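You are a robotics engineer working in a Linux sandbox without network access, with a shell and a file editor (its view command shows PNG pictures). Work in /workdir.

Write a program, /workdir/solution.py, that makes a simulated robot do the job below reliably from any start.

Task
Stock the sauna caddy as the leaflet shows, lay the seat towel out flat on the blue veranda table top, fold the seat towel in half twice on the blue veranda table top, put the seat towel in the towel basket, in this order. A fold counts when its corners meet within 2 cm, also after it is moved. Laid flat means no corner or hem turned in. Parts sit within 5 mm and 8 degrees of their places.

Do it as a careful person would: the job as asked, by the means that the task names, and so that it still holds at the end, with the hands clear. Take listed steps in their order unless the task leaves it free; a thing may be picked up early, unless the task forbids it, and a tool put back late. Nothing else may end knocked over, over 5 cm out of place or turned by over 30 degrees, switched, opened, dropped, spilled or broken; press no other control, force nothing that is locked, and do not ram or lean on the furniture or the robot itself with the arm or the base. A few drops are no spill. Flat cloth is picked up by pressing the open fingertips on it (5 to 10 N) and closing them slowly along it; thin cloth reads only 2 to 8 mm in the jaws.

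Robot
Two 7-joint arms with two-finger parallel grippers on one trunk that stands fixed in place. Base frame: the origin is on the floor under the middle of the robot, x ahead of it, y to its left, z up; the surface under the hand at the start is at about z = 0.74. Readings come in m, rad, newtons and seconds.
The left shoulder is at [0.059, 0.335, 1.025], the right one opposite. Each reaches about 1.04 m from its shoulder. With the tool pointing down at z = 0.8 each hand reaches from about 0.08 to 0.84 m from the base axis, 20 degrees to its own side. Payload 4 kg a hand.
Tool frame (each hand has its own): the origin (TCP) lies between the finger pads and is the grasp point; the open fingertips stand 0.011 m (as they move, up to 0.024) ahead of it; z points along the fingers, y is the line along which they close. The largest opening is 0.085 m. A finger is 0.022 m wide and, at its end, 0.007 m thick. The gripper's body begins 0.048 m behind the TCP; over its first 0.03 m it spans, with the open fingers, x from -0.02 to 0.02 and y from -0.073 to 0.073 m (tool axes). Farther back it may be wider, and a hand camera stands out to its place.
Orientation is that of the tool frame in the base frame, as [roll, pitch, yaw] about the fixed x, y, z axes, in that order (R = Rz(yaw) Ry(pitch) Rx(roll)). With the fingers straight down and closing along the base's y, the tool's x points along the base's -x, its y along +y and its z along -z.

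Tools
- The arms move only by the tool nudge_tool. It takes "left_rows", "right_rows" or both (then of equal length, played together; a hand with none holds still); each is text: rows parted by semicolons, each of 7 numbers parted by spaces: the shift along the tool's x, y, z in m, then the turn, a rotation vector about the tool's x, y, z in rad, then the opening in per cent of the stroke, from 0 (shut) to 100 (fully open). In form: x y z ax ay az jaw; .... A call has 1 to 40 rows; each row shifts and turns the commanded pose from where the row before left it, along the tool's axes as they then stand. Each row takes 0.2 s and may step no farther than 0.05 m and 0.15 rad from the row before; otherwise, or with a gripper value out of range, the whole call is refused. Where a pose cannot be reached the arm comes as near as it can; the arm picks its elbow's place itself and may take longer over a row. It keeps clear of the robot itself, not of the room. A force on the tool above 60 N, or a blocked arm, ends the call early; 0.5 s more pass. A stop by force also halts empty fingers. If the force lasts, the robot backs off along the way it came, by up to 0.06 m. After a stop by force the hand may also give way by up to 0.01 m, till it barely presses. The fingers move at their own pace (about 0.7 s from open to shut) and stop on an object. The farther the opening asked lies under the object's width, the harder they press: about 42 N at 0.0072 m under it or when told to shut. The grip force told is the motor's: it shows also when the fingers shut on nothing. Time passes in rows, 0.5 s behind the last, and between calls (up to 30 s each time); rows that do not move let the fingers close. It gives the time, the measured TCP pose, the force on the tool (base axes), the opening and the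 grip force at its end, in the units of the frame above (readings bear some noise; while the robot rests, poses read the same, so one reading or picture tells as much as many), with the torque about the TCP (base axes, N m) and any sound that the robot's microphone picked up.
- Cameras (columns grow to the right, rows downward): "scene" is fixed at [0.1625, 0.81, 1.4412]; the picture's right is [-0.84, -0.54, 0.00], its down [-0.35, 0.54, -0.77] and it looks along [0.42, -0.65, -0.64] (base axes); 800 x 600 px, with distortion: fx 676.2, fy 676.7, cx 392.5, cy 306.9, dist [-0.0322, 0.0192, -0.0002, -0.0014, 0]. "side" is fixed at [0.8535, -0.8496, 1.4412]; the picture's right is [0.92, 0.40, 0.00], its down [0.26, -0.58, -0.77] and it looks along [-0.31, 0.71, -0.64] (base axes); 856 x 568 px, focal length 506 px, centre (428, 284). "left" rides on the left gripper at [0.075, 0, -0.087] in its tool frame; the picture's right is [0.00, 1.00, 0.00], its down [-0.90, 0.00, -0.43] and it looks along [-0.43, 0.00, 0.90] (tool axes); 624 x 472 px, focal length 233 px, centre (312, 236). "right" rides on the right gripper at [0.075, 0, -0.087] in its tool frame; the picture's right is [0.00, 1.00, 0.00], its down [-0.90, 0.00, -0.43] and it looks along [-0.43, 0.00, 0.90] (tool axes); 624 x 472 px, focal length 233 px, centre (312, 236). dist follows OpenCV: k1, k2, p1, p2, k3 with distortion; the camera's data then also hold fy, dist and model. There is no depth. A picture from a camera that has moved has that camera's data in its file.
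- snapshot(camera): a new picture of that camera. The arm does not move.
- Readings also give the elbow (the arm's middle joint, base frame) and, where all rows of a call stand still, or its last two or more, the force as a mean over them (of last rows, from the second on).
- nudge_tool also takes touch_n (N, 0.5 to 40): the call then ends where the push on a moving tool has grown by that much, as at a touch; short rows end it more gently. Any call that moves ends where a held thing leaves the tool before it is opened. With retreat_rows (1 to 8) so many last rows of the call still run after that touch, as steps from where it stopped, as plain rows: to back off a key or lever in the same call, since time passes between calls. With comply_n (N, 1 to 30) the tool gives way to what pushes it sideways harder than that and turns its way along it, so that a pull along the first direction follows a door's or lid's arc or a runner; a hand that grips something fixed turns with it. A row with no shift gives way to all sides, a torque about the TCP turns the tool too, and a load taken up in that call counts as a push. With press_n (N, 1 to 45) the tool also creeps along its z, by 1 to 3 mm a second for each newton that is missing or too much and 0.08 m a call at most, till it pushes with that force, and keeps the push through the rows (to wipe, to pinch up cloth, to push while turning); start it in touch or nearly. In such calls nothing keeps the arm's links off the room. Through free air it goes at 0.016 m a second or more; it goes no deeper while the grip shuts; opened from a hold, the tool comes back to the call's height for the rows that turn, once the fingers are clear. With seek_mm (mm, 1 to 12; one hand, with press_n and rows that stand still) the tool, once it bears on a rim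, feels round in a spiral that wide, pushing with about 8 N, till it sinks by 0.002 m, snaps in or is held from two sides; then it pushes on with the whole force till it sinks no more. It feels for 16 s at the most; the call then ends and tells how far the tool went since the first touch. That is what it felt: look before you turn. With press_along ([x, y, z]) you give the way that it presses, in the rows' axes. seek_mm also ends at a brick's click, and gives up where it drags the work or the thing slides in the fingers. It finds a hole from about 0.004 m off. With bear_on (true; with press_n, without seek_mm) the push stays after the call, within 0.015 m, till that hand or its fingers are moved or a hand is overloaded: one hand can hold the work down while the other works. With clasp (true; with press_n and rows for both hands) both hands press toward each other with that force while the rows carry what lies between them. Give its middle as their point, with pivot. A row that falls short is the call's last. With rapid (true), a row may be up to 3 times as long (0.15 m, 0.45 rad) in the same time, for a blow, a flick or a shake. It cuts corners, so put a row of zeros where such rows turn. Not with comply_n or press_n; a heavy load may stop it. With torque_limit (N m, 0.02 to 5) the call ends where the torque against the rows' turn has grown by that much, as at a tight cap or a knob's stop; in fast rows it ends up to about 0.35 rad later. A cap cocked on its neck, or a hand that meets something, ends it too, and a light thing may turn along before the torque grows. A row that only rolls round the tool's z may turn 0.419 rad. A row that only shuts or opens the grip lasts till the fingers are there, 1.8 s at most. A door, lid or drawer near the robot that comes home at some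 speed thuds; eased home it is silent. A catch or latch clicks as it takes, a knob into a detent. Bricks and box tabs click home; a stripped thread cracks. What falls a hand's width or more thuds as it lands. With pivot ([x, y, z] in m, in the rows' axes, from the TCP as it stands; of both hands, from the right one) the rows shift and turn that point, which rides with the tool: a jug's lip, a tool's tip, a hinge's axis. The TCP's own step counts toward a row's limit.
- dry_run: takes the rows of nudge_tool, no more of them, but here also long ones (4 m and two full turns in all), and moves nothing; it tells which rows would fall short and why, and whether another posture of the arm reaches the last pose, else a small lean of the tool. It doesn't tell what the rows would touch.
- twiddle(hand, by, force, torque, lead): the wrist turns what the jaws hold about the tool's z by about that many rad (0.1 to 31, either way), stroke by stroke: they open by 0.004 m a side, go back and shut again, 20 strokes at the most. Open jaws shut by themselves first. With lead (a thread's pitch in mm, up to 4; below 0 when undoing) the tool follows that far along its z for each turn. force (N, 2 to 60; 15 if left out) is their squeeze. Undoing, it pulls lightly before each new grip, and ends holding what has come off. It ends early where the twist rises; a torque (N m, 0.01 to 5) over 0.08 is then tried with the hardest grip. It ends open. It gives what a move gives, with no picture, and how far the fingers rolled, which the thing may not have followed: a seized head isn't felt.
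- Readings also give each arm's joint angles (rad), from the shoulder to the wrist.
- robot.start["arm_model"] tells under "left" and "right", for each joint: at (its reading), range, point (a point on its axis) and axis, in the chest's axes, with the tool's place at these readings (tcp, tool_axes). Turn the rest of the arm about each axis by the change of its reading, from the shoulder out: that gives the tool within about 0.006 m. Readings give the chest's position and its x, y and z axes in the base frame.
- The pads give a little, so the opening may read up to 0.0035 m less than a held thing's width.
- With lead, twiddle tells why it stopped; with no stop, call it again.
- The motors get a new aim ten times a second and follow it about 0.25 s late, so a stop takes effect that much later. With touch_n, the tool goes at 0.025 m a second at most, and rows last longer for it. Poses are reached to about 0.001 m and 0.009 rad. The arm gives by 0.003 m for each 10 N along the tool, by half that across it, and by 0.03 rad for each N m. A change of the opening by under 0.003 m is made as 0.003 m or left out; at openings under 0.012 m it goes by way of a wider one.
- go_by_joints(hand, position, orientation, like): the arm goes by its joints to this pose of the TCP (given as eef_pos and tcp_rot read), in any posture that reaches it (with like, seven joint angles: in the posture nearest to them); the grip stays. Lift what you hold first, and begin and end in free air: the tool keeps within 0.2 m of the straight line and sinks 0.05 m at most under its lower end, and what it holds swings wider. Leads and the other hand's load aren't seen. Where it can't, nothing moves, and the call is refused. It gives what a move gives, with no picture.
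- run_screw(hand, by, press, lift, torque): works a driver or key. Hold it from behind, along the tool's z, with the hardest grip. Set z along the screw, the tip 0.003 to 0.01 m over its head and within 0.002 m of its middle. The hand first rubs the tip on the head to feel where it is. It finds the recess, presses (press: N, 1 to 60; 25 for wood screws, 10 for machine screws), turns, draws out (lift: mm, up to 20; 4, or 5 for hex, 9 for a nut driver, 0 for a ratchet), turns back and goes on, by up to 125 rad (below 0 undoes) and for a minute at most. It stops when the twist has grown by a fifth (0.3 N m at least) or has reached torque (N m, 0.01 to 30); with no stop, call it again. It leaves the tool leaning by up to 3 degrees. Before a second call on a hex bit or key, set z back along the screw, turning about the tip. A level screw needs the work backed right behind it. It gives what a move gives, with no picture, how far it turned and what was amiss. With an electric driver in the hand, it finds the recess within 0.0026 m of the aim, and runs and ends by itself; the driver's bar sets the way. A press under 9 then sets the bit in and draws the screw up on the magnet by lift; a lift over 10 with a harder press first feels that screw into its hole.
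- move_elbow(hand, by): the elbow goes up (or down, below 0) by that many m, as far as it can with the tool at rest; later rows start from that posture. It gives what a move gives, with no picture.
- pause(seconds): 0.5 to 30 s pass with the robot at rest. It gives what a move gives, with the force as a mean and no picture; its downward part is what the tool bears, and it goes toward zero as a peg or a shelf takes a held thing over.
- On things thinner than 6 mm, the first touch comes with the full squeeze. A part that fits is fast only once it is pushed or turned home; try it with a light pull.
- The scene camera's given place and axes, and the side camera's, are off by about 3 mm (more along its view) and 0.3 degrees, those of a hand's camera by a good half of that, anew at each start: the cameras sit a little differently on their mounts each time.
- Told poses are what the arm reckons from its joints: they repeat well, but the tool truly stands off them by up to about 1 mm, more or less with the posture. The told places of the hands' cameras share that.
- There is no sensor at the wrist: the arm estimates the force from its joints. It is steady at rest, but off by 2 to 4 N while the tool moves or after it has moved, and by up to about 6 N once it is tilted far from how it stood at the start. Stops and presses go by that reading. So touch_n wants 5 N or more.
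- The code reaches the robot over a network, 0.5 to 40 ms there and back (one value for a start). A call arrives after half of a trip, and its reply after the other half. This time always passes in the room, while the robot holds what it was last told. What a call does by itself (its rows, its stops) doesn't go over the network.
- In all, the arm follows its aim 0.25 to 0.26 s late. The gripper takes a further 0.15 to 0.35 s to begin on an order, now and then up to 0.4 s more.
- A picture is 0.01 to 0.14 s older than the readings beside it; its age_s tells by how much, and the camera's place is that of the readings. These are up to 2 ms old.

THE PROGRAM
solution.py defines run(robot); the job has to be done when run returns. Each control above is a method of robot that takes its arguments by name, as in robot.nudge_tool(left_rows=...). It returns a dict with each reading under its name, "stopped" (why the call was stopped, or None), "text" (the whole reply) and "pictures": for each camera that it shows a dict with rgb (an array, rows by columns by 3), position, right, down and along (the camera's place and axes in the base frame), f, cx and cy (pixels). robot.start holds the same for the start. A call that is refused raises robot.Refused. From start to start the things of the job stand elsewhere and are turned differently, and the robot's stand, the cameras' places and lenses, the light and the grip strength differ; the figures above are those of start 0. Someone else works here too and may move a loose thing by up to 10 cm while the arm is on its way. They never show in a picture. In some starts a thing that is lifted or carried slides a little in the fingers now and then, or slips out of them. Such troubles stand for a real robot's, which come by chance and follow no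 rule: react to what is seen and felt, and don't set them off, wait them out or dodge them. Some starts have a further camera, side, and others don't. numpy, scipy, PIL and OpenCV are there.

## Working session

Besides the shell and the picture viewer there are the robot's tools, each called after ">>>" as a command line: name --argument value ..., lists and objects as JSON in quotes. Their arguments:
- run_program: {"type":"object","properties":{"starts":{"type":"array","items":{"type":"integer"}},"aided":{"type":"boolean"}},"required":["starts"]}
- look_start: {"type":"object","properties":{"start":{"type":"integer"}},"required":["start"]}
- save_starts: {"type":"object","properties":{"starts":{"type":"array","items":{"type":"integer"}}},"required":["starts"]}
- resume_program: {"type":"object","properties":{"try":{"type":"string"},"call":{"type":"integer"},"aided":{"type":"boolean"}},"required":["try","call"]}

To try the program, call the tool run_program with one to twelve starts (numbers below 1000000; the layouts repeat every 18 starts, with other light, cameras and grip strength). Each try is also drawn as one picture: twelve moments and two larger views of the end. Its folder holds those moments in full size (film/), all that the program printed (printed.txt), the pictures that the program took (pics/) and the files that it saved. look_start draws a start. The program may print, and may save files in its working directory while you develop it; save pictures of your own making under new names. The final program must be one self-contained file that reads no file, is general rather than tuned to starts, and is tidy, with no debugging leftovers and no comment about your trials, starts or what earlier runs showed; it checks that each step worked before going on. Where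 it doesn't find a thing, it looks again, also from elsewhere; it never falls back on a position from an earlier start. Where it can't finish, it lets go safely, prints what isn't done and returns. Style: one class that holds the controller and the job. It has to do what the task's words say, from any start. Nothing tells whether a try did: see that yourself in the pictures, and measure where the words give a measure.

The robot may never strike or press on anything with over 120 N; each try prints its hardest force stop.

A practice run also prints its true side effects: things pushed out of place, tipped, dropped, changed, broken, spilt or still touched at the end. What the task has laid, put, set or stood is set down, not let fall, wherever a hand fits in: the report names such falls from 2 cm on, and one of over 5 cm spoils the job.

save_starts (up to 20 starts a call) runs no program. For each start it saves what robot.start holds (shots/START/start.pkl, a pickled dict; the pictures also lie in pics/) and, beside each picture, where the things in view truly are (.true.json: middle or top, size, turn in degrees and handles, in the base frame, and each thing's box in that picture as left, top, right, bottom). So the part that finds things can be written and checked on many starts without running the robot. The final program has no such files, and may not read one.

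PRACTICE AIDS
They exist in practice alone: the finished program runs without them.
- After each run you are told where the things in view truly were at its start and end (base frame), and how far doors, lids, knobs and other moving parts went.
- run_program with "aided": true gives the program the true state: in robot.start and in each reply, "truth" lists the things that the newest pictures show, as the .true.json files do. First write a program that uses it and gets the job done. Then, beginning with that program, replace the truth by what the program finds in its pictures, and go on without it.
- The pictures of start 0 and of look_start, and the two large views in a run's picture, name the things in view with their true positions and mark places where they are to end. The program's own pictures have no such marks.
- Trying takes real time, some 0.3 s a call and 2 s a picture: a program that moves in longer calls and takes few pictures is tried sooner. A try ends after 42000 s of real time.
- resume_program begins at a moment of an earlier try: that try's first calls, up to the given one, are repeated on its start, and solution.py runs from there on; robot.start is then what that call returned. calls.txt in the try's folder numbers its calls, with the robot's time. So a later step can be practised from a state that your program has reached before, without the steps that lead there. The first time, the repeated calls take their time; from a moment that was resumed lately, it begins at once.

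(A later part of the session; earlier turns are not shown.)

```bash
cd /workdir/dev; sed -n 1310,1601p core.py; cat ex.py
```

```text
        self.move({hand: [self.leaning(hand, at, 0.17, self.twist[hand] + self.hold.angle, 0.0)] for hand, at in zip(SIDE, place)})
        self.hold = self.hold._replace(lift=0.17)
        if self.grips(*SIDE) and self.carry(Hold(*self.site, 0.3, np.pi / 2, min(self.hold.span, 0.3))):
            self.carry(self.hold._replace(span=0.51), touch_n=5)
            self.measure_hold()
            self.note("span", self.hold.span)
            self.carry(self.hold._replace(span=self.hold.span - 0.012))
        return self.grips(*SIDE)

    def open_heap(self, cloth, turn):
        """Take the towel by a tip and by the corner that then hangs lowest, and lay it down stretched between them."""
        middle = cloth.outline.mean(0)
        tips = sorted((find_tip(cloth, heading(angle)) for angle in np.arange(0, 2 * np.pi, np.pi / 8)),
                      key=lambda found: -np.linalg.norm(found[0] - middle))
        tips = [(tip, inward) for tip, inward in tips[2 * (turn % 4):]
                if np.all(self.room(tip + 0.02 * inward) > (0.02, 0.06, 0.07, 0.05))]
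        tip, inward = tips[0] if tips else (middle, unit(self.site - middle))
        hand = "left" if tip[1] > middle[1] else "right"
        self.park(*SIDE)
        if not self.pinch_tip(hand, tip, inward):
            return self.park(hand)
        for passes in range(3):
            if not (self.draw_out(hand) and self.stretch()):
                return self.abandon()
            if self.hold.span > 0.36 or passes == 2:
                break
            self.carry(self.hold._replace(lift=0.06, span=min(self.hold.span, 0.28)))
            self.drop(hand)
            hand = OTHER[hand]
        line = self.site + (0.11, 0.0) + np.arange(-0.3, 0.3, 0.005)[:, None] * (0, 1)
        free = line[np.all(self.room(line) > (0.0, 0.075, 0.085, 0.045), axis=1) | (np.abs(line - self.site)[:, 1] < 0.15)]
        end = Hold(*free.mean(0), 0.008, np.pi / 2, min(self.hold.span, np.ptp(free[:, 1])))
        if not self.carry(shifted(end, (-0.3, 0.0), 0.31)._replace(span=self.hold.span), shifted(end, (-0.12, 0.0), 0.12), end, pace=0.03):
            return self.abandon()
        self.release(end)

    def lay_by_hem(self, cloth, hem, kind):
        """Take a hem with both hands and lay the towel out behind it. Returns whether there was room to try.

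        The hands keep away from the corners, which would stay creased, except from sharp ones, where the layers meet."""
        line, depth, gap = hem.line, self.DEPTH, self.DEPTH + 0.012
        inward = leftward(line[-1] - line[0])
        ends = [spaced(way, 0.016 if unit(leg(cloth, way[0], 0.07)) @ unit(leg(cloth, way[0], -0.07)) > 0.35 else self.MARGIN)[1]
                for way in (line, line[::-1])]
        right, left = sorted(ends, key=lambda end: end[1] + 0.4 * end[0] * (line[0, 1] + line[-1, 1]) / 2)
        edge = hold_between(*raised([left, right], 0.0))
        facing = np.sign(inward @ forward(edge))
        grip = shifted(edge, (depth - gap / 2) * facing * forward(edge))._replace(tilt=0.05 * facing)
        angle = np.pi / 2 if kind != "side" else 0.0 if left[0] > right[0] else np.pi
        way = heading(angle + np.pi / 2 if kind == "side" else np.pi * (kind == "near"))
        ahead = np.sign(way @ heading(angle - np.pi / 2))
        for short in depth + np.array([0.0, 0.02, 0.04]):
            end = Hold(*(self.site + (hem.drop / 2 - short) * way), 0.01, angle, grip.span, LEAN * ahead)
            plan = self.plan_lay(grip, gap, end, way, hem.drop - depth + 0.015, self.SWEEP0)
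            if plan is not None:
                self.note("LAY", kind, "flip" if ahead * facing > 0 else "keep", way.round(), hem.drop, round(grip.span, 3))
                self.last_lay = kind
                if self.peel(edge, facing * forward(edge)) if kind == "peel" else self.pinch_pair(grip, gap):
                    self.lay(plan)
                else:
                    self.drop(*SIDE)
                return True
        return False

    def stroke(self, hand, tip, way, floor):
        """The poses of a pinned stroke toward a tip, by opening, push and slope; None where the hand has no room."""
        for swerve, turn in product((0.0, 0.35, -0.35, 0.7, -0.7), (0.0, np.pi)):
            along = way @ spin(swerve)
            yaw, slack = self.wrist_yaw(hand, tip, self.nearest_yaw(hand, tip, along) + turn)

            def pose(gap, lift, rise):
                return self.leaning(hand, tip + (gap / 2 - PIN) * along, floor + lift + min(rise, 0.0), yaw, gap,
                                    rise / np.hypot(gap + 0.007, rise) * along)

            if slack > 0.08 and (floor or all(self.fits(hand, pose(gap, 0.0, 0.004)) for gap in (0.014, STROKE))):
                return pose
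        return None

    def iron(self, tips, floor=0.0):
        """Flatten tips of the cloth: one finger pins it, and as the jaws open the other one skims outward over the tip.

        `tips` has, for each hand, the point where a tip belongs, the way outward, and how deep it is turned in.
        The outer finger rises as it meets a turned-in tip, to turn it like a page, and ends by pressing it down."""
        strokes = {hand: self.stroke(hand, tip, way, floor) for hand, (tip, way, _) in tips.items()}
        strokes = {hand: pose for hand, pose in strokes.items() if pose}
        self.note("iron", list(strokes), [round(1000 * tips[hand][2]) for hand in strokes])
        gaps = np.arange(0.012, PIN - 0.004, 0.004)
        if not strokes or not self.move({hand: [pose(gaps[0], lift, SKIM) for lift in (0.1, 0.03)]
                                         for hand, pose in strokes.items()}, rest=1):
            return
        paths = {}
        for hand, pose in strokes.items():
            self.go(hand, pose(gaps[0], -0.004, SKIM), touch_n=6)
            level = self.tool(hand)[0][2] - pose(gaps[0], 0.0, SKIM).z - 0.002
            self.note("level", hand, round(level + 0.002, 4))
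            cut = tips[hand][2]
            rises = np.interp(gaps + 0.007 - PIN + 2 * cut, (0.003, 0.012), (self.LOW, 0.011)) if cut else np.full(len(gaps), SKIM)
            steps = list(zip(gaps, rises)) + [(gaps[-1], rise) for rise in (rises[-1], SKIM, 0.0, -0.003, -0.005, -0.005)]
            steps += [(gaps[-1] - shut, -0.005) for shut in self.ARCH] + [(gaps[-1] - self.ARCH[-1], rise) for rise in (-0.005, SKIM)]
            paths[hand] = [pose(gap, level, rise)._replace(gap=next_gap) for (gap, rise), (next_gap, _) in zip(steps[:1] + steps, steps)]
        self.move(paths, rest=2, stroking=True)
        self.peek(*strokes)
        for lift in (0.03, 0.1):
            self.move({hand: [pose(steps[-1][0], lift, SKIM)] for hand, pose in strokes.items()})

    def smooth(self, cloth, corners, least):
        """Iron those corners of the flat towel that lack some least length, two at a time."""
        self.park(*SIDE)
        for edge in edges(corners, heading(0.0)):
            cuts = cdist(edge, cloth.outline).min(1)
            self.iron({hand: (tip, unit(np.sign(within(np.r_[corners.mean(0), bearing(edge[1] - edge[0])], tip)) @ spin(-bearing(edge[1] - edge[0]))),
                              max(cut, 0.014) * (cut > 0.007))
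                       for hand, tip, cut in zip(("right", "left"), edge, cuts) if cut >= least})
            self.peek(*SIDE)
        self.park(*SIDE)

    def lies_as(self, cloth, size, stray, misfit):
        """The corners, long side first, if the cloth lies as a rectangle of a size within some limits; otherwise None."""
        if cloth is None or cloth.cut:
            return None
        corners, strayed = fit_sheet(cloth)
        sides = np.linalg.norm(np.roll(corners, -1, 0) - corners, axis=1)
        first = int(sides[0] + sides[2] < sides[1] + sides[3])
        errors = np.roll(sides, -first) - np.tile(size, 2)
        self.note("sheet", np.round(errors * 1000), "stray", round(strayed * 1000, 1), "area", round(cloth.area / np.prod(size), 3))
        return np.roll(corners, -first, 0) if strayed < stray and np.abs(errors).max() < misfit else None

    def choose_lay(self, cloth, corners):
        """The kind of lay that best mends a towel which lies nearly flat.

        A lay opens what is turned up at the trailing hem; what is tucked under has to pass over the table's edge."""
        near, far = (cdist(edge, cloth.outline).min(1).max() > self.CUT for edge in edges(corners, heading(0.0)))
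        length, width = (np.linalg.norm(np.diff(edges(corners, heading(angle)), axis=1), axis=-1).min() for angle in (0.0, np.pi / 2))
        if self.last_lay in ("flip", "peel") and (far or width < TOWEL[1] - 0.01):
            return "near"
        if length < TOWEL[0] - 0.012:
            return "flip" if self.last_lay == "side" and width > TOWEL[1] - 0.01 and not near else "far" if self.last_lay == "side" else "side"
        if self.last_lay != "far" and (near or not far and self.last_lay != "near"):
            return "far"
        return "near" if self.last_lay == "far" and width < TOWEL[1] - 0.01 else "flip"

    def spread(self, cloth, turn, wish):
        """Open the towel further: by a hem where one shows, if possible with the kind of lay wished for, otherwise by its tips."""
        options = []
        for hem in find_hems(cloth) if self.stalled < 3 else []:
            far = leftward(hem.line[-1] - hem.line[0])[0] < 0
            for kind in ["side"] if hem.drop == TOWEL[0] else ["far"] if far else ["peel"] if wish == "peel" else ["near", "flip"]:
                options.append((hem.merit + (kind == wish) + 0.15 * (kind == "far") - 0.1 * (kind == "flip") - 0.2 * (kind == self.last_lay), hem, kind))
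        options.sort(key=lambda option: -option[0])
        self.note("hems", wish, [(np.round(hem.line[[0, -1]], 3).tolist(), round(float(merit), 2), kind) for merit, hem, kind in options[:3]])
        if any(self.lay_by_hem(cloth, hem, kind) for _, hem, kind in options[:10]):
            self.stalled = self.stalled + 1 if cloth.area < 0.75 * np.prod(TOWEL) else 0
        else:
            self.stalled, self.last_lay = 0, None
            self.open_heap(cloth, turn)

    def halve(self, corners):
        """Pinch a ridge along the flat towel's middle, let both halves hang from it, and lay them down together."""
        middle, gap = edges(corners, heading(0.0)).mean(0), self.RIDGE
        grip = hold_between(*raised([inset(middle, -self.INSET0), inset(middle, self.INSET0)], 0.0))
        end = Hold(self.site[0] + 0.01, self.site[1], 0.012, np.pi / 2, grip.span)
        plan = self.plan_lay(grip, gap, end, heading(0.0), TOWEL[1] / 2 - LIP, self.SWEEP1)
        if plan is not None and self.pinch_pair(grip, gap):
            self.lay(plan)
        else:
            self.drop(*SIDE)

    def fold(self, grips, least, sweep):
        """Pinch an edge and lay it over. `grips` has a point of the edge and its goal for each hand.

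        Returns whether the jaws caught the least thickness and kept it to the end."""
        ways = {hand: unit(goal - edge) for hand, (edge, goal) in grips.items()}
        yaws = {hand: self.nearest_yaw(hand, (edge + goal) / 2, ways[hand]) for hand, (edge, goal) in grips.items()}
        depth, gap, down = self.DEPTH, self.DEPTH + 0.012, sweep[0][1]
        flap = np.mean([np.linalg.norm(goal - edge) for edge, goal in grips.values()]) / 2 - depth

        def at(hand, share, along, lift, tilt, gap=0.0):
            edge, goal = grips[hand]
            return self.leaning(hand, edge + share * (goal - edge) + along * ways[hand], lift, yaws[hand], gap, tilt * ways[hand])

        def lead(*points, **options):
            return self.move({hand: [at(hand, *point) for point in points] for hand in grips}, **options)

        self.park(*SIDE)
        ready = lead(*((0, depth - gap / 2, lift, 0.05, gap) for lift in (0.12, 0.025)), rest=1)
        if not (ready and self.pinch({hand: at(hand, 0, depth - gap / 2, 0.0, 0.05, gap) for hand in grips}, unit(sum(ways.values())), self.MOST)
                and min(map(self.width, grips)) > least):
            self.drop(*grips)
            return False
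        self.true_corners("pinched")
        held = lead(*((0.5, -flap * np.cos(swing), 0.85 * flap * np.sin(swing), LEAN * max(0.0, swing - 1.2) / 1.1)
                      for swing in np.arange(0.5, 2.4, 0.3)), pace=0.03, rest=1) and self.grips(*grips)
        held = lead((1, -depth - 0.012, 0.035, LEAN), (1, -depth, down, LEAN), pace=0.015, rest=1) and held
        self.true_corners("down")
        self.peek(*grips)
        lead((1, sweep[0][0] - depth, down, LEAN, 0.028), rest=3)
        self.peek(*grips)
        lead(*((1, ahead - depth, lift, LEAN, 0.028) for ahead, lift in sweep[1:]), pace=0.012)
        lead((1, sweep[-1][0] - depth, 0.1, 0.0, 0.028))
        self.true_corners("left")
        return held

    def fold_second(self, corners, attempt):
        """Bring the halved towel's left end over to the right one; each attempt takes it at another place."""
        moving, goal = edges(corners, heading(-np.pi / 2))
        way, along = unit(goal.mean(0) - moving.mean(0)), self.INSET2 + (0.0, -0.015, 0.012)[attempt % 3]
        grips = {"left": (inset(moving, along), inset(goal, along) + self.ASIDE * leftward(way) + self.OVER2 * way)}
        if self.fold(grips, self.LEAST if attempt < 2 else 0.002, self.SWEEP2):
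            self.iron({"left": (goal[0], unit(way - self.DIAG * leftward(way)), 0.0)}, 2 * LAYER)
        self.park(*SIDE)

    def stow(self, corners):
        """Pinch the folded towel's four corners together and tow it by them over the rim, steering it square with the basket."""
        tip = corners[np.argmin(corners.sum(1))]
        way, depth, gap = unit(tip - corners.mean(0)), 0.06, 0.074
        grip = tip - depth * way
        yaw = self.wrist_yaw("right", grip, bearing(way) - np.pi / 2)[0]
        pose = self.leaning("right", grip + gap / 2 * way, 0.0, yaw, gap, -0.06 * way)
        self.park("left")
        ready = self.go("right", *(pose._replace(z=pose.z + lift) for lift in (0.1, 0.025)), rest=1)
        if not (ready and self.pinch({"right": pose}, -way, self.MOST) and self.width("right") > 0.004):
            self.drop("right")
            return False
        self.true_corners("pinched")
        along = heading(self.basket[2] - bearing(TOWEL))
        end = self.basket[:2] + (np.hypot(*TOWEL) / 4 - depth - 0.003) * along
        points, turns = plan_tow(grip, way, end, along, self.front + 0.03)
        done = np.r_[0, np.cumsum(np.linalg.norm(np.diff(points, axis=0), axis=1))]
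        lifts = np.minimum(np.interp(done, (0, 0.03, 0.1), (0.03, 0.06, 0.09)),
                           np.interp(done[-1] - done, (0, 0.015, 0.07, 0.15), (0.025, 0.035, 0.065, 0.09)))
        self.note("tow", round(np.degrees(bearing(along))), round(np.degrees(bearing(way) + turns[-1])), np.round(points[::6], 3).tolist())
        path = [self.leaning("right", point, lift, yaw + turn, 0.0) for point, turn, lift in zip(points, turns, lifts)]
        held = self.go("right", *path[:9], pace=0.02)
        self.true_corners("third")
        held = self.go("right", *path[9:17], pace=0.02)
        self.true_corners("two")
        held = self.go("right", *path[17:], pace=0.02) and self.grips("right")
        self.true_corners("down")
        along = way @ spin(-turns[-1])
        for ahead, lift, tilt, gap in ((0.0, 0.02, LEAN, 0.0), (0.008, 0.02, LEAN, 0.036), (0.008, 0.085, 0.0, 0.036)):
            self.go("right", self.leaning("right", end + ahead * along, lift, path[-1].yaw, gap, tilt * along), rest=2)
        self.true_corners("left")
        if held:
            self.iron({"right": (end + 0.056 * along, along, 0.0)}, 0.005)
        self.park("right")
        return held

    def tend_towel(self, stage=HEAPED):
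        """Spread, fold and stow the towel, going by how it lies after each step. Returns whether it ends in the basket."""
        place, attempt = self.site, 0
        for turn in range(self.ROUNDS):
            cloth = self.see_towel(place, 1.13 if stage < QUARTERED else 1.0)
            self.tell("round")
            place = self.site
            if cloth is None:
                continue
            quarter = self.lies_as(cloth, np.array(TOWEL) / 2, 0.02, 0.025) if stage >= QUARTERED else None
            half = self.lies_as(cloth, (TOWEL[0], TOWEL[1] / 2), 0.014, 0.016) if stage >= HALVED and quarter is None else None
            whole = self.lies_as(cloth, TOWEL, 0.07, 0.05) if quarter is None and half is None else None
            cut = cdist(whole, cloth.outline).min(1).max() if whole is not None else 1.0
            if quarter is not None and (stage < STOWED or attempt < 3):
                attempt, stage = attempt * (stage == STOWED) + 1, STOWED
                self.inspect("quarter", quarter)
                self.note("STEP stow")
                if self.stow(quarter):
                    return True
                place = quarter.mean(0)
            elif half is not None and (stage < QUARTERED or attempt < 3):
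                attempt, stage = (attempt + 1) * (stage == QUARTERED), QUARTERED
                self.inspect("half", half)
                self.note("STEP second")
                self.fold_second(half, attempt)
                place = half.mean(0) - (0.0, 0.1)
            elif stage < SMOOTHED and 0.006 < cut < 0.045 and self.lies_as(cloth, TOWEL, 0.045, 0.014) is not None:
                self.note("STEP smooth", cut)
                self.smooth(cloth, whole, 0.006)
                stage = SMOOTHED
            elif cut < self.CUT and self.lies_as(cloth, TOWEL, self.CUT + 0.001, 0.012) is not None:
                self.inspect("flat", whole)
                self.note("STEP first")
                self.halve(whole)
                stage, place = HALVED, self.site - (0.06, 0.0)
            else:
                self.note("STEP spread")
                folded = stage >= HALVED and 0.45 < cloth.area / np.prod(TOWEL) < 0.7
                self.spread(cloth, turn, "peel" if folded else None if whole is None else self.choose_lay(cloth, whole))
                stage = HEAPED
        return False


def run(robot):
    pass
from res import *
def counter():
    import fcntl
    with open('/workdir/dev/count.txt', 'r+') as f:
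        fcntl.flock(f, fcntl.LOCK_EX); k = int(f.read()); f.seek(0); f.truncate(); f.write(str(k + 1)); f.flush()
    return k
def squeeze(j, poses, final, depth=0.0035, drift=(0.0, 0.0), touch=True):
    """press and close to a final gap"""
    closing = {}
    for hand, pose in poses.items():
        if touch: j.go(hand, pose._replace(z=pose.z - 0.008), touch_n=6)
        level = j.tool(hand)[0][2] - depth if touch else pose.z
        gaps = np.linspace(pose.gap, final, 2 + int((pose.gap - final) / 0.0055))
        sag = np.array([tip_reach(g) for g in gaps]); levels = level + 0.85 * np.r_[0, sag[:-1] - sag[0]]
        shut = np.r_[0, pose.gap - gaps[:-1]]
        closing[hand] = [pose._replace(x=pose.x + 0.001 * (k % 2) + drift[0] * d, y=pose.y + drift[1] * d, z=z, gap=gap) for k, (z, gap, d) in enumerate(zip(levels, gaps, shut))]
    j.move(closing, rest=3)
    j.note('squeeze', round(final, 3), [(j.width(h), j.state[h + '_ft_force'][2]) for h in poses])
    return {h: p[-1] for h, p in closing.items()}
def ease(j, last, top=0.02):
    j.move({h: [p._replace(z=p.z + rise) for rise in np.geomspace(0.0015, top, 9)] for h, p in last.items()}, rest=1)
    j.note('eased', [j.width(h) for h in last])
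def pressed(j, poses, final, force=7, drift=0.0):
    """touch, then close under a steady push"""
    for hand, pose in poses.items(): j.go(hand, pose._replace(z=pose.z - 0.008), touch_n=6)
    gap = next(iter(poses.values())).gap
    gaps = np.r_[np.linspace(gap, final, 2 + int((gap - final) / 0.007)), final, final]
    j.state = j.robot.nudge_tool(**{h + '_rows': '; '.join(f'{0.001 * (-1) ** k} 0 0 0 0 0 {100 * g / STROKE:.1f}' for k, g in enumerate(gaps)) for h in poses}, press_n=force)
    j.note('pressed', final, [(j.width(h), j.state[h + '_ft_force'][2]) for h in poses])
    for h in poses: j.resync(h); j.goal[h] = j.goal[h]._replace(gap=final)
    return {h: j.goal[h] for h in poses}
def leaned(j, hold, gap, lean):
    """hands at a hold, leaning toward -y about the fingertips"""
    out = {}
    for h, p in j.hands_at(hold, gap).items():
        q = p._replace(roll=lean * np.sign(np.cos(p.yaw))); shift = tip_reach(gap) * (tool_axes(p)[:, 2] - tool_axes(q)[:, 2])
        out[h] = Pose(*(q[:3] + shift + (gap / 2 + 0.007) * abs(np.sin(lean)) * UP), *q[3:])
    return out
def along(j, steps, **k):
    P = [leaned(j, *s) for s in steps]; j.hold = steps[-1][0]
    return j.move({h: [p[h] for p in P] for h in SIDE}, **k)
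def tilted_at(j, hold, gap, tilt):
    """hands at a hold with the fingers pointing a little along the horizontal vector tilt (its length is the angle)"""
    out = {}
    for h, p in j.hands_at(hold, gap).items():
        a = np.linalg.norm(tilt); axes = Rotation.from_rotvec(np.cross(-UP, raised(tilt, 0.0))).as_matrix() @ tool_axes(p)
        yaw, pitch, roll = Rotation.from_matrix(axes * [-1, 1, -1]).as_euler('ZYX')
        low = lambda A: np.abs(A[2, :2]) @ (0.011, gap / 2 + 0.007)
        shift = tip_reach(gap) * (tool_axes(p)[:, 2] - axes[:, 2]) + (low(axes) - low(tool_axes(p))) * UP
        out[h] = Pose(*(p[:3] + shift), p.yaw + wrap(yaw - p.yaw), -pitch, roll, gap)
    return out
def path(j, steps, **k):
    P = [tilted_at(j, *s) for s in steps]; j.hold = steps[-1][0]
    return j.move({h: [p[h] for p in P] for h in SIDE}, **k)
def spread(c):
    return int(1000 * cdist(c, c).max())
def quarter(j, tag):
    corners = j.lies_as(j.see_towel(j.site, 1.0), np.array(TOWEL) / 2, 0.06, 0.07); j.note('==', tag, spread(j.true_corners(tag))); return corners
def edge_pinch(j, a, b, inward, d, tilt, inset=0.014, beyond=0.012, depth=0.0035):
    """a: right end, b: left end"""
    way = unit(b - a); gap = d + beyond; mid = (d - beyond) / 2 * inward
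    grip = hold_between(*raised([b - inset * way + mid, a + inset * way + mid], 0.0))
    j.note('twist', j.choose_twist([grip], gap), j.twist)
    def pinch(poses, press=True):
        tilted = tilted_at(j, grip, gap, tilt * inward)
        j.move({h: [p._replace(z=p.z + 0.02)] for h, p in tilted.items()}); j.peek('right')
        last = squeeze(j, tilted, d / 2, depth, drift=inward / 2); j.peek('right')
        last = squeeze(j, last, 0.0, drift=inward / 2, touch=False); j.true_corners('p2')
        ease(j, last); j.peek(*SIDE)
        return True
    j.pinch = pinch
    j.pinch_pair(grip, gap)
    j.hold = shifted(j.hold, gap / 2 * inward)
def tip_pose(j, hand, place, lift, yaw, gap, tilt):
    """fingertips' middle over place, lowest point at lift, fingers pointing along the horizontal vector tilt"""
    up = tool_axes(Pose(0, 0, 0, yaw)); axes = Rotation.from_rotvec(np.cross(-UP, raised(np.array(tilt, float), 0.0))).as_matrix() @ up
    y, pitch, roll = Rotation.from_matrix(axes * [-1, 1, -1]).as_euler('ZYX')
    tips = raised(place, TABLE + lift + np.abs(axes[2, :2]) @ (0.011, gap / 2 + 0.007))
    return Pose(*(tips - tip_reach(gap) * axes[:, 2]), yaw + wrap(y - yaw), -pitch, roll, gap)
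def sides(j):
    c = j.lies_as(j.see_towel(j.site, 1.05), (TOWEL[1], TOWEL[0] / 2), 0.03, 0.04); j.true_corners('half')
    return [sorted(side, key=lambda p: p[0]) for side in np.split(c[np.argsort(c[:, 1])], 2)]
def line(ends, depth, lift, inset=0.016):
    way = unit(ends[1] - ends[0]); off = depth * leftward(way)
    return hold_between(*raised([ends[0] + inset * way + off, ends[1] - inset * way + off], lift))
```

```bash
cd /workdir/dev; cat /tmp/fk3.py; cat res.py; cat devjob.py | head -120
```

```text
import sys,os; sys.path.insert(0,'/workdir/dev'); os.chdir('/tmp')
from fake import *
import res, whole, re
res.R.true_corners=lambda s,*a: np.array([[324,-54,741],[326,-56,756],[653,-54,760],[660,-50,747]])/1000
res.R.save=lambda s:None
for name in sys.argv[1:]:
    r=Run(name); log=open(r.d+'/log.txt').read(); views=[int(i) for i in re.findall(r'v(\d+) .* T round',log)]; it=iter(views)
    j=whole.W(Fake()); j.restore(name); j.ROUNDS=len(views)
    def see(p,z=1):
        i=next(it); j.note('VIEW',i); return j.map_towel(r.view(i))
    j.see_towel=see; j.closeup=lambda *a:None
    try: j.tend_towel()
    except Exception: import traceback; traceback.print_exc()
    print(name,' '.join(m[0] or m[1] or m[2] or m[3] for m in re.findall(r'(?:VIEW (\d+))|(?:STEP (smooth|first|second|stow))|(?:LAY (\w+ \w+))|(no room)',open('log.txt').read())),flush=True)
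os._exit(0)
"""set a job up for a resumed try"""
from devjob import *
import re
class R(Dev):
    DEPTH=0.002; INSET=0.012; GAP=0.04; ROUNDS=6; FOLD_GAP=0.04
    def restore(s, run):
        log = open(f'/workdir/runs/{run}/log.txt').read(); f = lambda t: np.array(t.split(), float)
        m = re.findall(r'calibrated \[(.*?)\] \S+ \[(.*?)\]', log)[-1]
        s.caddy = f(m[0]); s.mount['left'] = f(m[1]) / 1000
        s.leaflet = f(re.findall(r'leaflet \[(.*?)\]', log)[-1]); s.basket = f(re.findall(r'basket \[(.*?)\]', log)[-1])
        s.front = float(re.findall(r'front ([\d.]+)', log)[-1]); s.site = f(re.findall(r'site \[(.*?)\]', log)[-1])
        s.stocked = list(PARTS)
        s.note('calibrated', s.caddy, 1, s.mount['left'] * 1000); s.note('leaflet', s.leaflet); s.note('front', s.front, 'basket', s.basket); s.note('site', s.site); s.note('STOCKED')
        for h in SIDE:
            s.goal[h] = s.goal[h]._replace(yaw=s.wrist_yaw(h, s.goal[h], s.goal[h].yaw)[0])
    def truth(s):
        return (s.things('seat towel') or [None])[0]
    def tell(s, tag):
        t = s.truth()
        if t: s.note('T', tag, 'open', t['lies_open'], 'top', t['top_z'], t['own_corners'])
    def true_corners(s, tag=None):
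        s.robot.snapshot(camera='scene')
        c = np.array(s.truth()['own_corners'])
        if tag: s.note('C', tag, np.round((c - (0, 0, 0.741)) * 1000).astype(int).tolist(), s.truth()['top_z'])
        return c
    def peek(s, *hands):
        for h in hands: s.look(h)
    def side(s, place, way=(0.0, 1.0), hand='right', lean=0.55, lift=0.05):
        way = np.array(way); old = s.goal[hand]
        yaw = s.wrist_yaw(hand, place, bearing(way))[0]
        s.go(hand, s.leaning(hand, place, 0.13, yaw, STROKE), s.leaning(hand, place, lift, yaw, STROKE, lean * way), rest=2); s.look(hand)
        s.go(hand, s.leaning(hand, place, 0.13, yaw, STROKE))
    def scene(s):
        s.robot.snapshot(camera='scene')
def guard(fn, cls=R):
    def run(robot):
        j = cls(robot)
        try: fn(j)
        except Exception: j.note(traceback.format_exc())
        finally: j.save()
    return run
import sys, pickle, time, json, traceback
sys.path.insert(0, '/workdir/dev')
from core import *
import core
np.set_printoptions(suppress=True, linewidth=200, precision=4)
NAMES = {'first can': 'berry cordial can', 'second can': 'berry cordial can', 'green bottle': 'green scent bottle', 'brown bottle': 'brown scent bottle',
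         'grey bottle': 'grey scent bottle', 'balm pot': 'foot balm pot', 'soap': 'round yellow soap', 'brush': 'round bath brush'}

def watchdog(limit):
    """Ends a practice try that takes too long."""
    import threading, os, signal, faulthandler
    def late(*a): raise TimeoutError('watchdog')
    try:
        signal.signal(signal.SIGALRM, late); signal.alarm(int(limit))
    except ValueError:
        pass
    t = threading.Timer(limit + 120, lambda: os._exit(3)); t.daemon = True; t.start()

class Spy:
    """Logs every call of the robot."""
    def __init__(s, robot):
        s._r = robot; s.start = robot.start; s.Refused = robot.Refused; s.n = 0; s.truth = robot.start.get('truth'); s.t = robot.start.get('t', 0)
        s.f = open('log.txt', 'w', buffering=1); s.t0 = time.time()
    def __getattr__(s, name):
        fn = getattr(s._r, name)
        def call(**kw):
            r = fn(**kw); s.n += 1
            if r.get('truth') and (name == 'snapshot' or not s.truth): s.truth = r['truth']
            s.t = r.get('t', s.t)
            if r.get('stopped') and 'as much as was asked' not in r['stopped']: print(f'  [{s.n}] STOP', r['stopped'][:200], file=s.f)
            for l in r['text'].split('\n'):
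                if name != 'dry_run' and any(k in l for k in ('out of reach', 'sound', 'heard', 'thud', 'click')): print(f'  [{s.n}] !!', l[:200], file=s.f)
            return r
        return call

class Dev(SaunaJob):
    LIMIT = 3300
    def __init__(s, robot):
        s.views = []; watchdog(s.LIMIT)
        super().__init__(Spy(robot))
    def note(s, *a):
        print(f'[{s.robot.n} v{len(s.views) - 1} t{s.robot.t:.0f} r{time.time() - s.robot.t0:.0f}]', *a, file=s.robot.f)
    def look(s, hand):
        v = super().look(hand)
        s.views.append(dict(hand=hand, tool=v['tool'], gap=s.width(hand), truth=s.robot.truth, mount=s.mount[hand].copy(), n=s.robot.n, goal=dict(s.goal),
                            tools={h: s.tool(h) for h in SIDE}, by=sys._getframe(1).f_code.co_name))
        v['index'] = len(s.views) - 1; s.save()
        return v
    def save(s):
        pickle.dump(s.views, open('views.pkl', 'wb'))
    def things(s, name):
        return [t for t in s.robot.truth if t['name'] == name] if s.robot.truth else []
```

```bash
cd /workdir/dev; cat story.py
```

```text
"""one line per step of a whole try"""
import sys, re, glob, numpy as np
for pat in sys.argv[1:]:
  for d in sorted(glob.glob('/workdir/runs/'+pat), key=lambda d:(d[:17],int(d.split('start')[1]))):
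    out=[]; 
    for l in open(d+'/log.txt'):
        if m:=re.search(r'v(\d+) .* T round open (\S+) top \S+ (.*)',l):
            c=np.array(eval(m[3])); s=np.linalg.norm(np.roll(c,-1,0)[:,:2]-c[:,:2],axis=1)
            out.append(f'v{m[1]}:{m[2]}'+(f"({round(1000*max((0.432,0.332,0.432,0.332)-s))})" if float(m[2])>0.9 else ''))
        elif m:=re.search(r'STEP (\w+)',l): out.append(m[1].upper() if m[1]!='spread' else '')
        elif m:=re.search(r'\] hems \w+ \[\]',l): out.append('heap')
        elif m:=re.search(r'\] LAY (\w+) ',l): out.append(m[1])
        elif m:=re.search(r'\] (shut|chewed) \[\((\S+?),',l): out.append(m[1][0]+str(round(1000*float(m[2]),1))) if any(k in ''.join(out[-4:]) for k in ('SECOND','STOW')) else 0
        elif m:=re.search(r'\] eased \[(\S+?)\]',l): out.append('e'+str(round(1000*float(m[1]),1))) if any(k in ''.join(out[-6:]) for k in ('SECOND','STOW')) else 0
        elif m:=re.search(r'LAY (\w)\w+ (\w)\w+ \[\s*(\S+)\s+(\S+)\] (\S+)',l): out.append(m[1]+m[2].upper()+('s' if m[5]=='0.43' else '+' if m[3][0]!='-' else '-'))
        elif 'T kite' in l: out.append('k')
        elif m:=re.search(r'span (\d\.\d\d)',l): out.append(m[1])
        elif 'no room' in l: out.append('#') if out[-1]!='#' else 0
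        elif 'held thing left' in l: out.append('SLIP')
        elif 'STOP' in l: out.append('STOP')
        elif 'out of reach' in l: out.append('R')
        elif 'hung False' in l: out.append('lost')
        elif m:=re.search(r'== (\w+) (\d+|\[.*?\])',l): out.append(f'<{m[2]}>')
        elif 'Traceback' in l: out.append('CRASH')
        elif 'SETBACK' in l: out.append('setback')
        elif m:=re.search(r'VAR (.*)',l): out.append(re.sub(r"[{}' ]|[A-Z0-9]+':",'',m[1]))
        if m:=re.search(r' r(\d+)\]',l): t=m[1]
    print(d.split('/')[-1],f'r{t}',' '.join(o for o in out if o))
```

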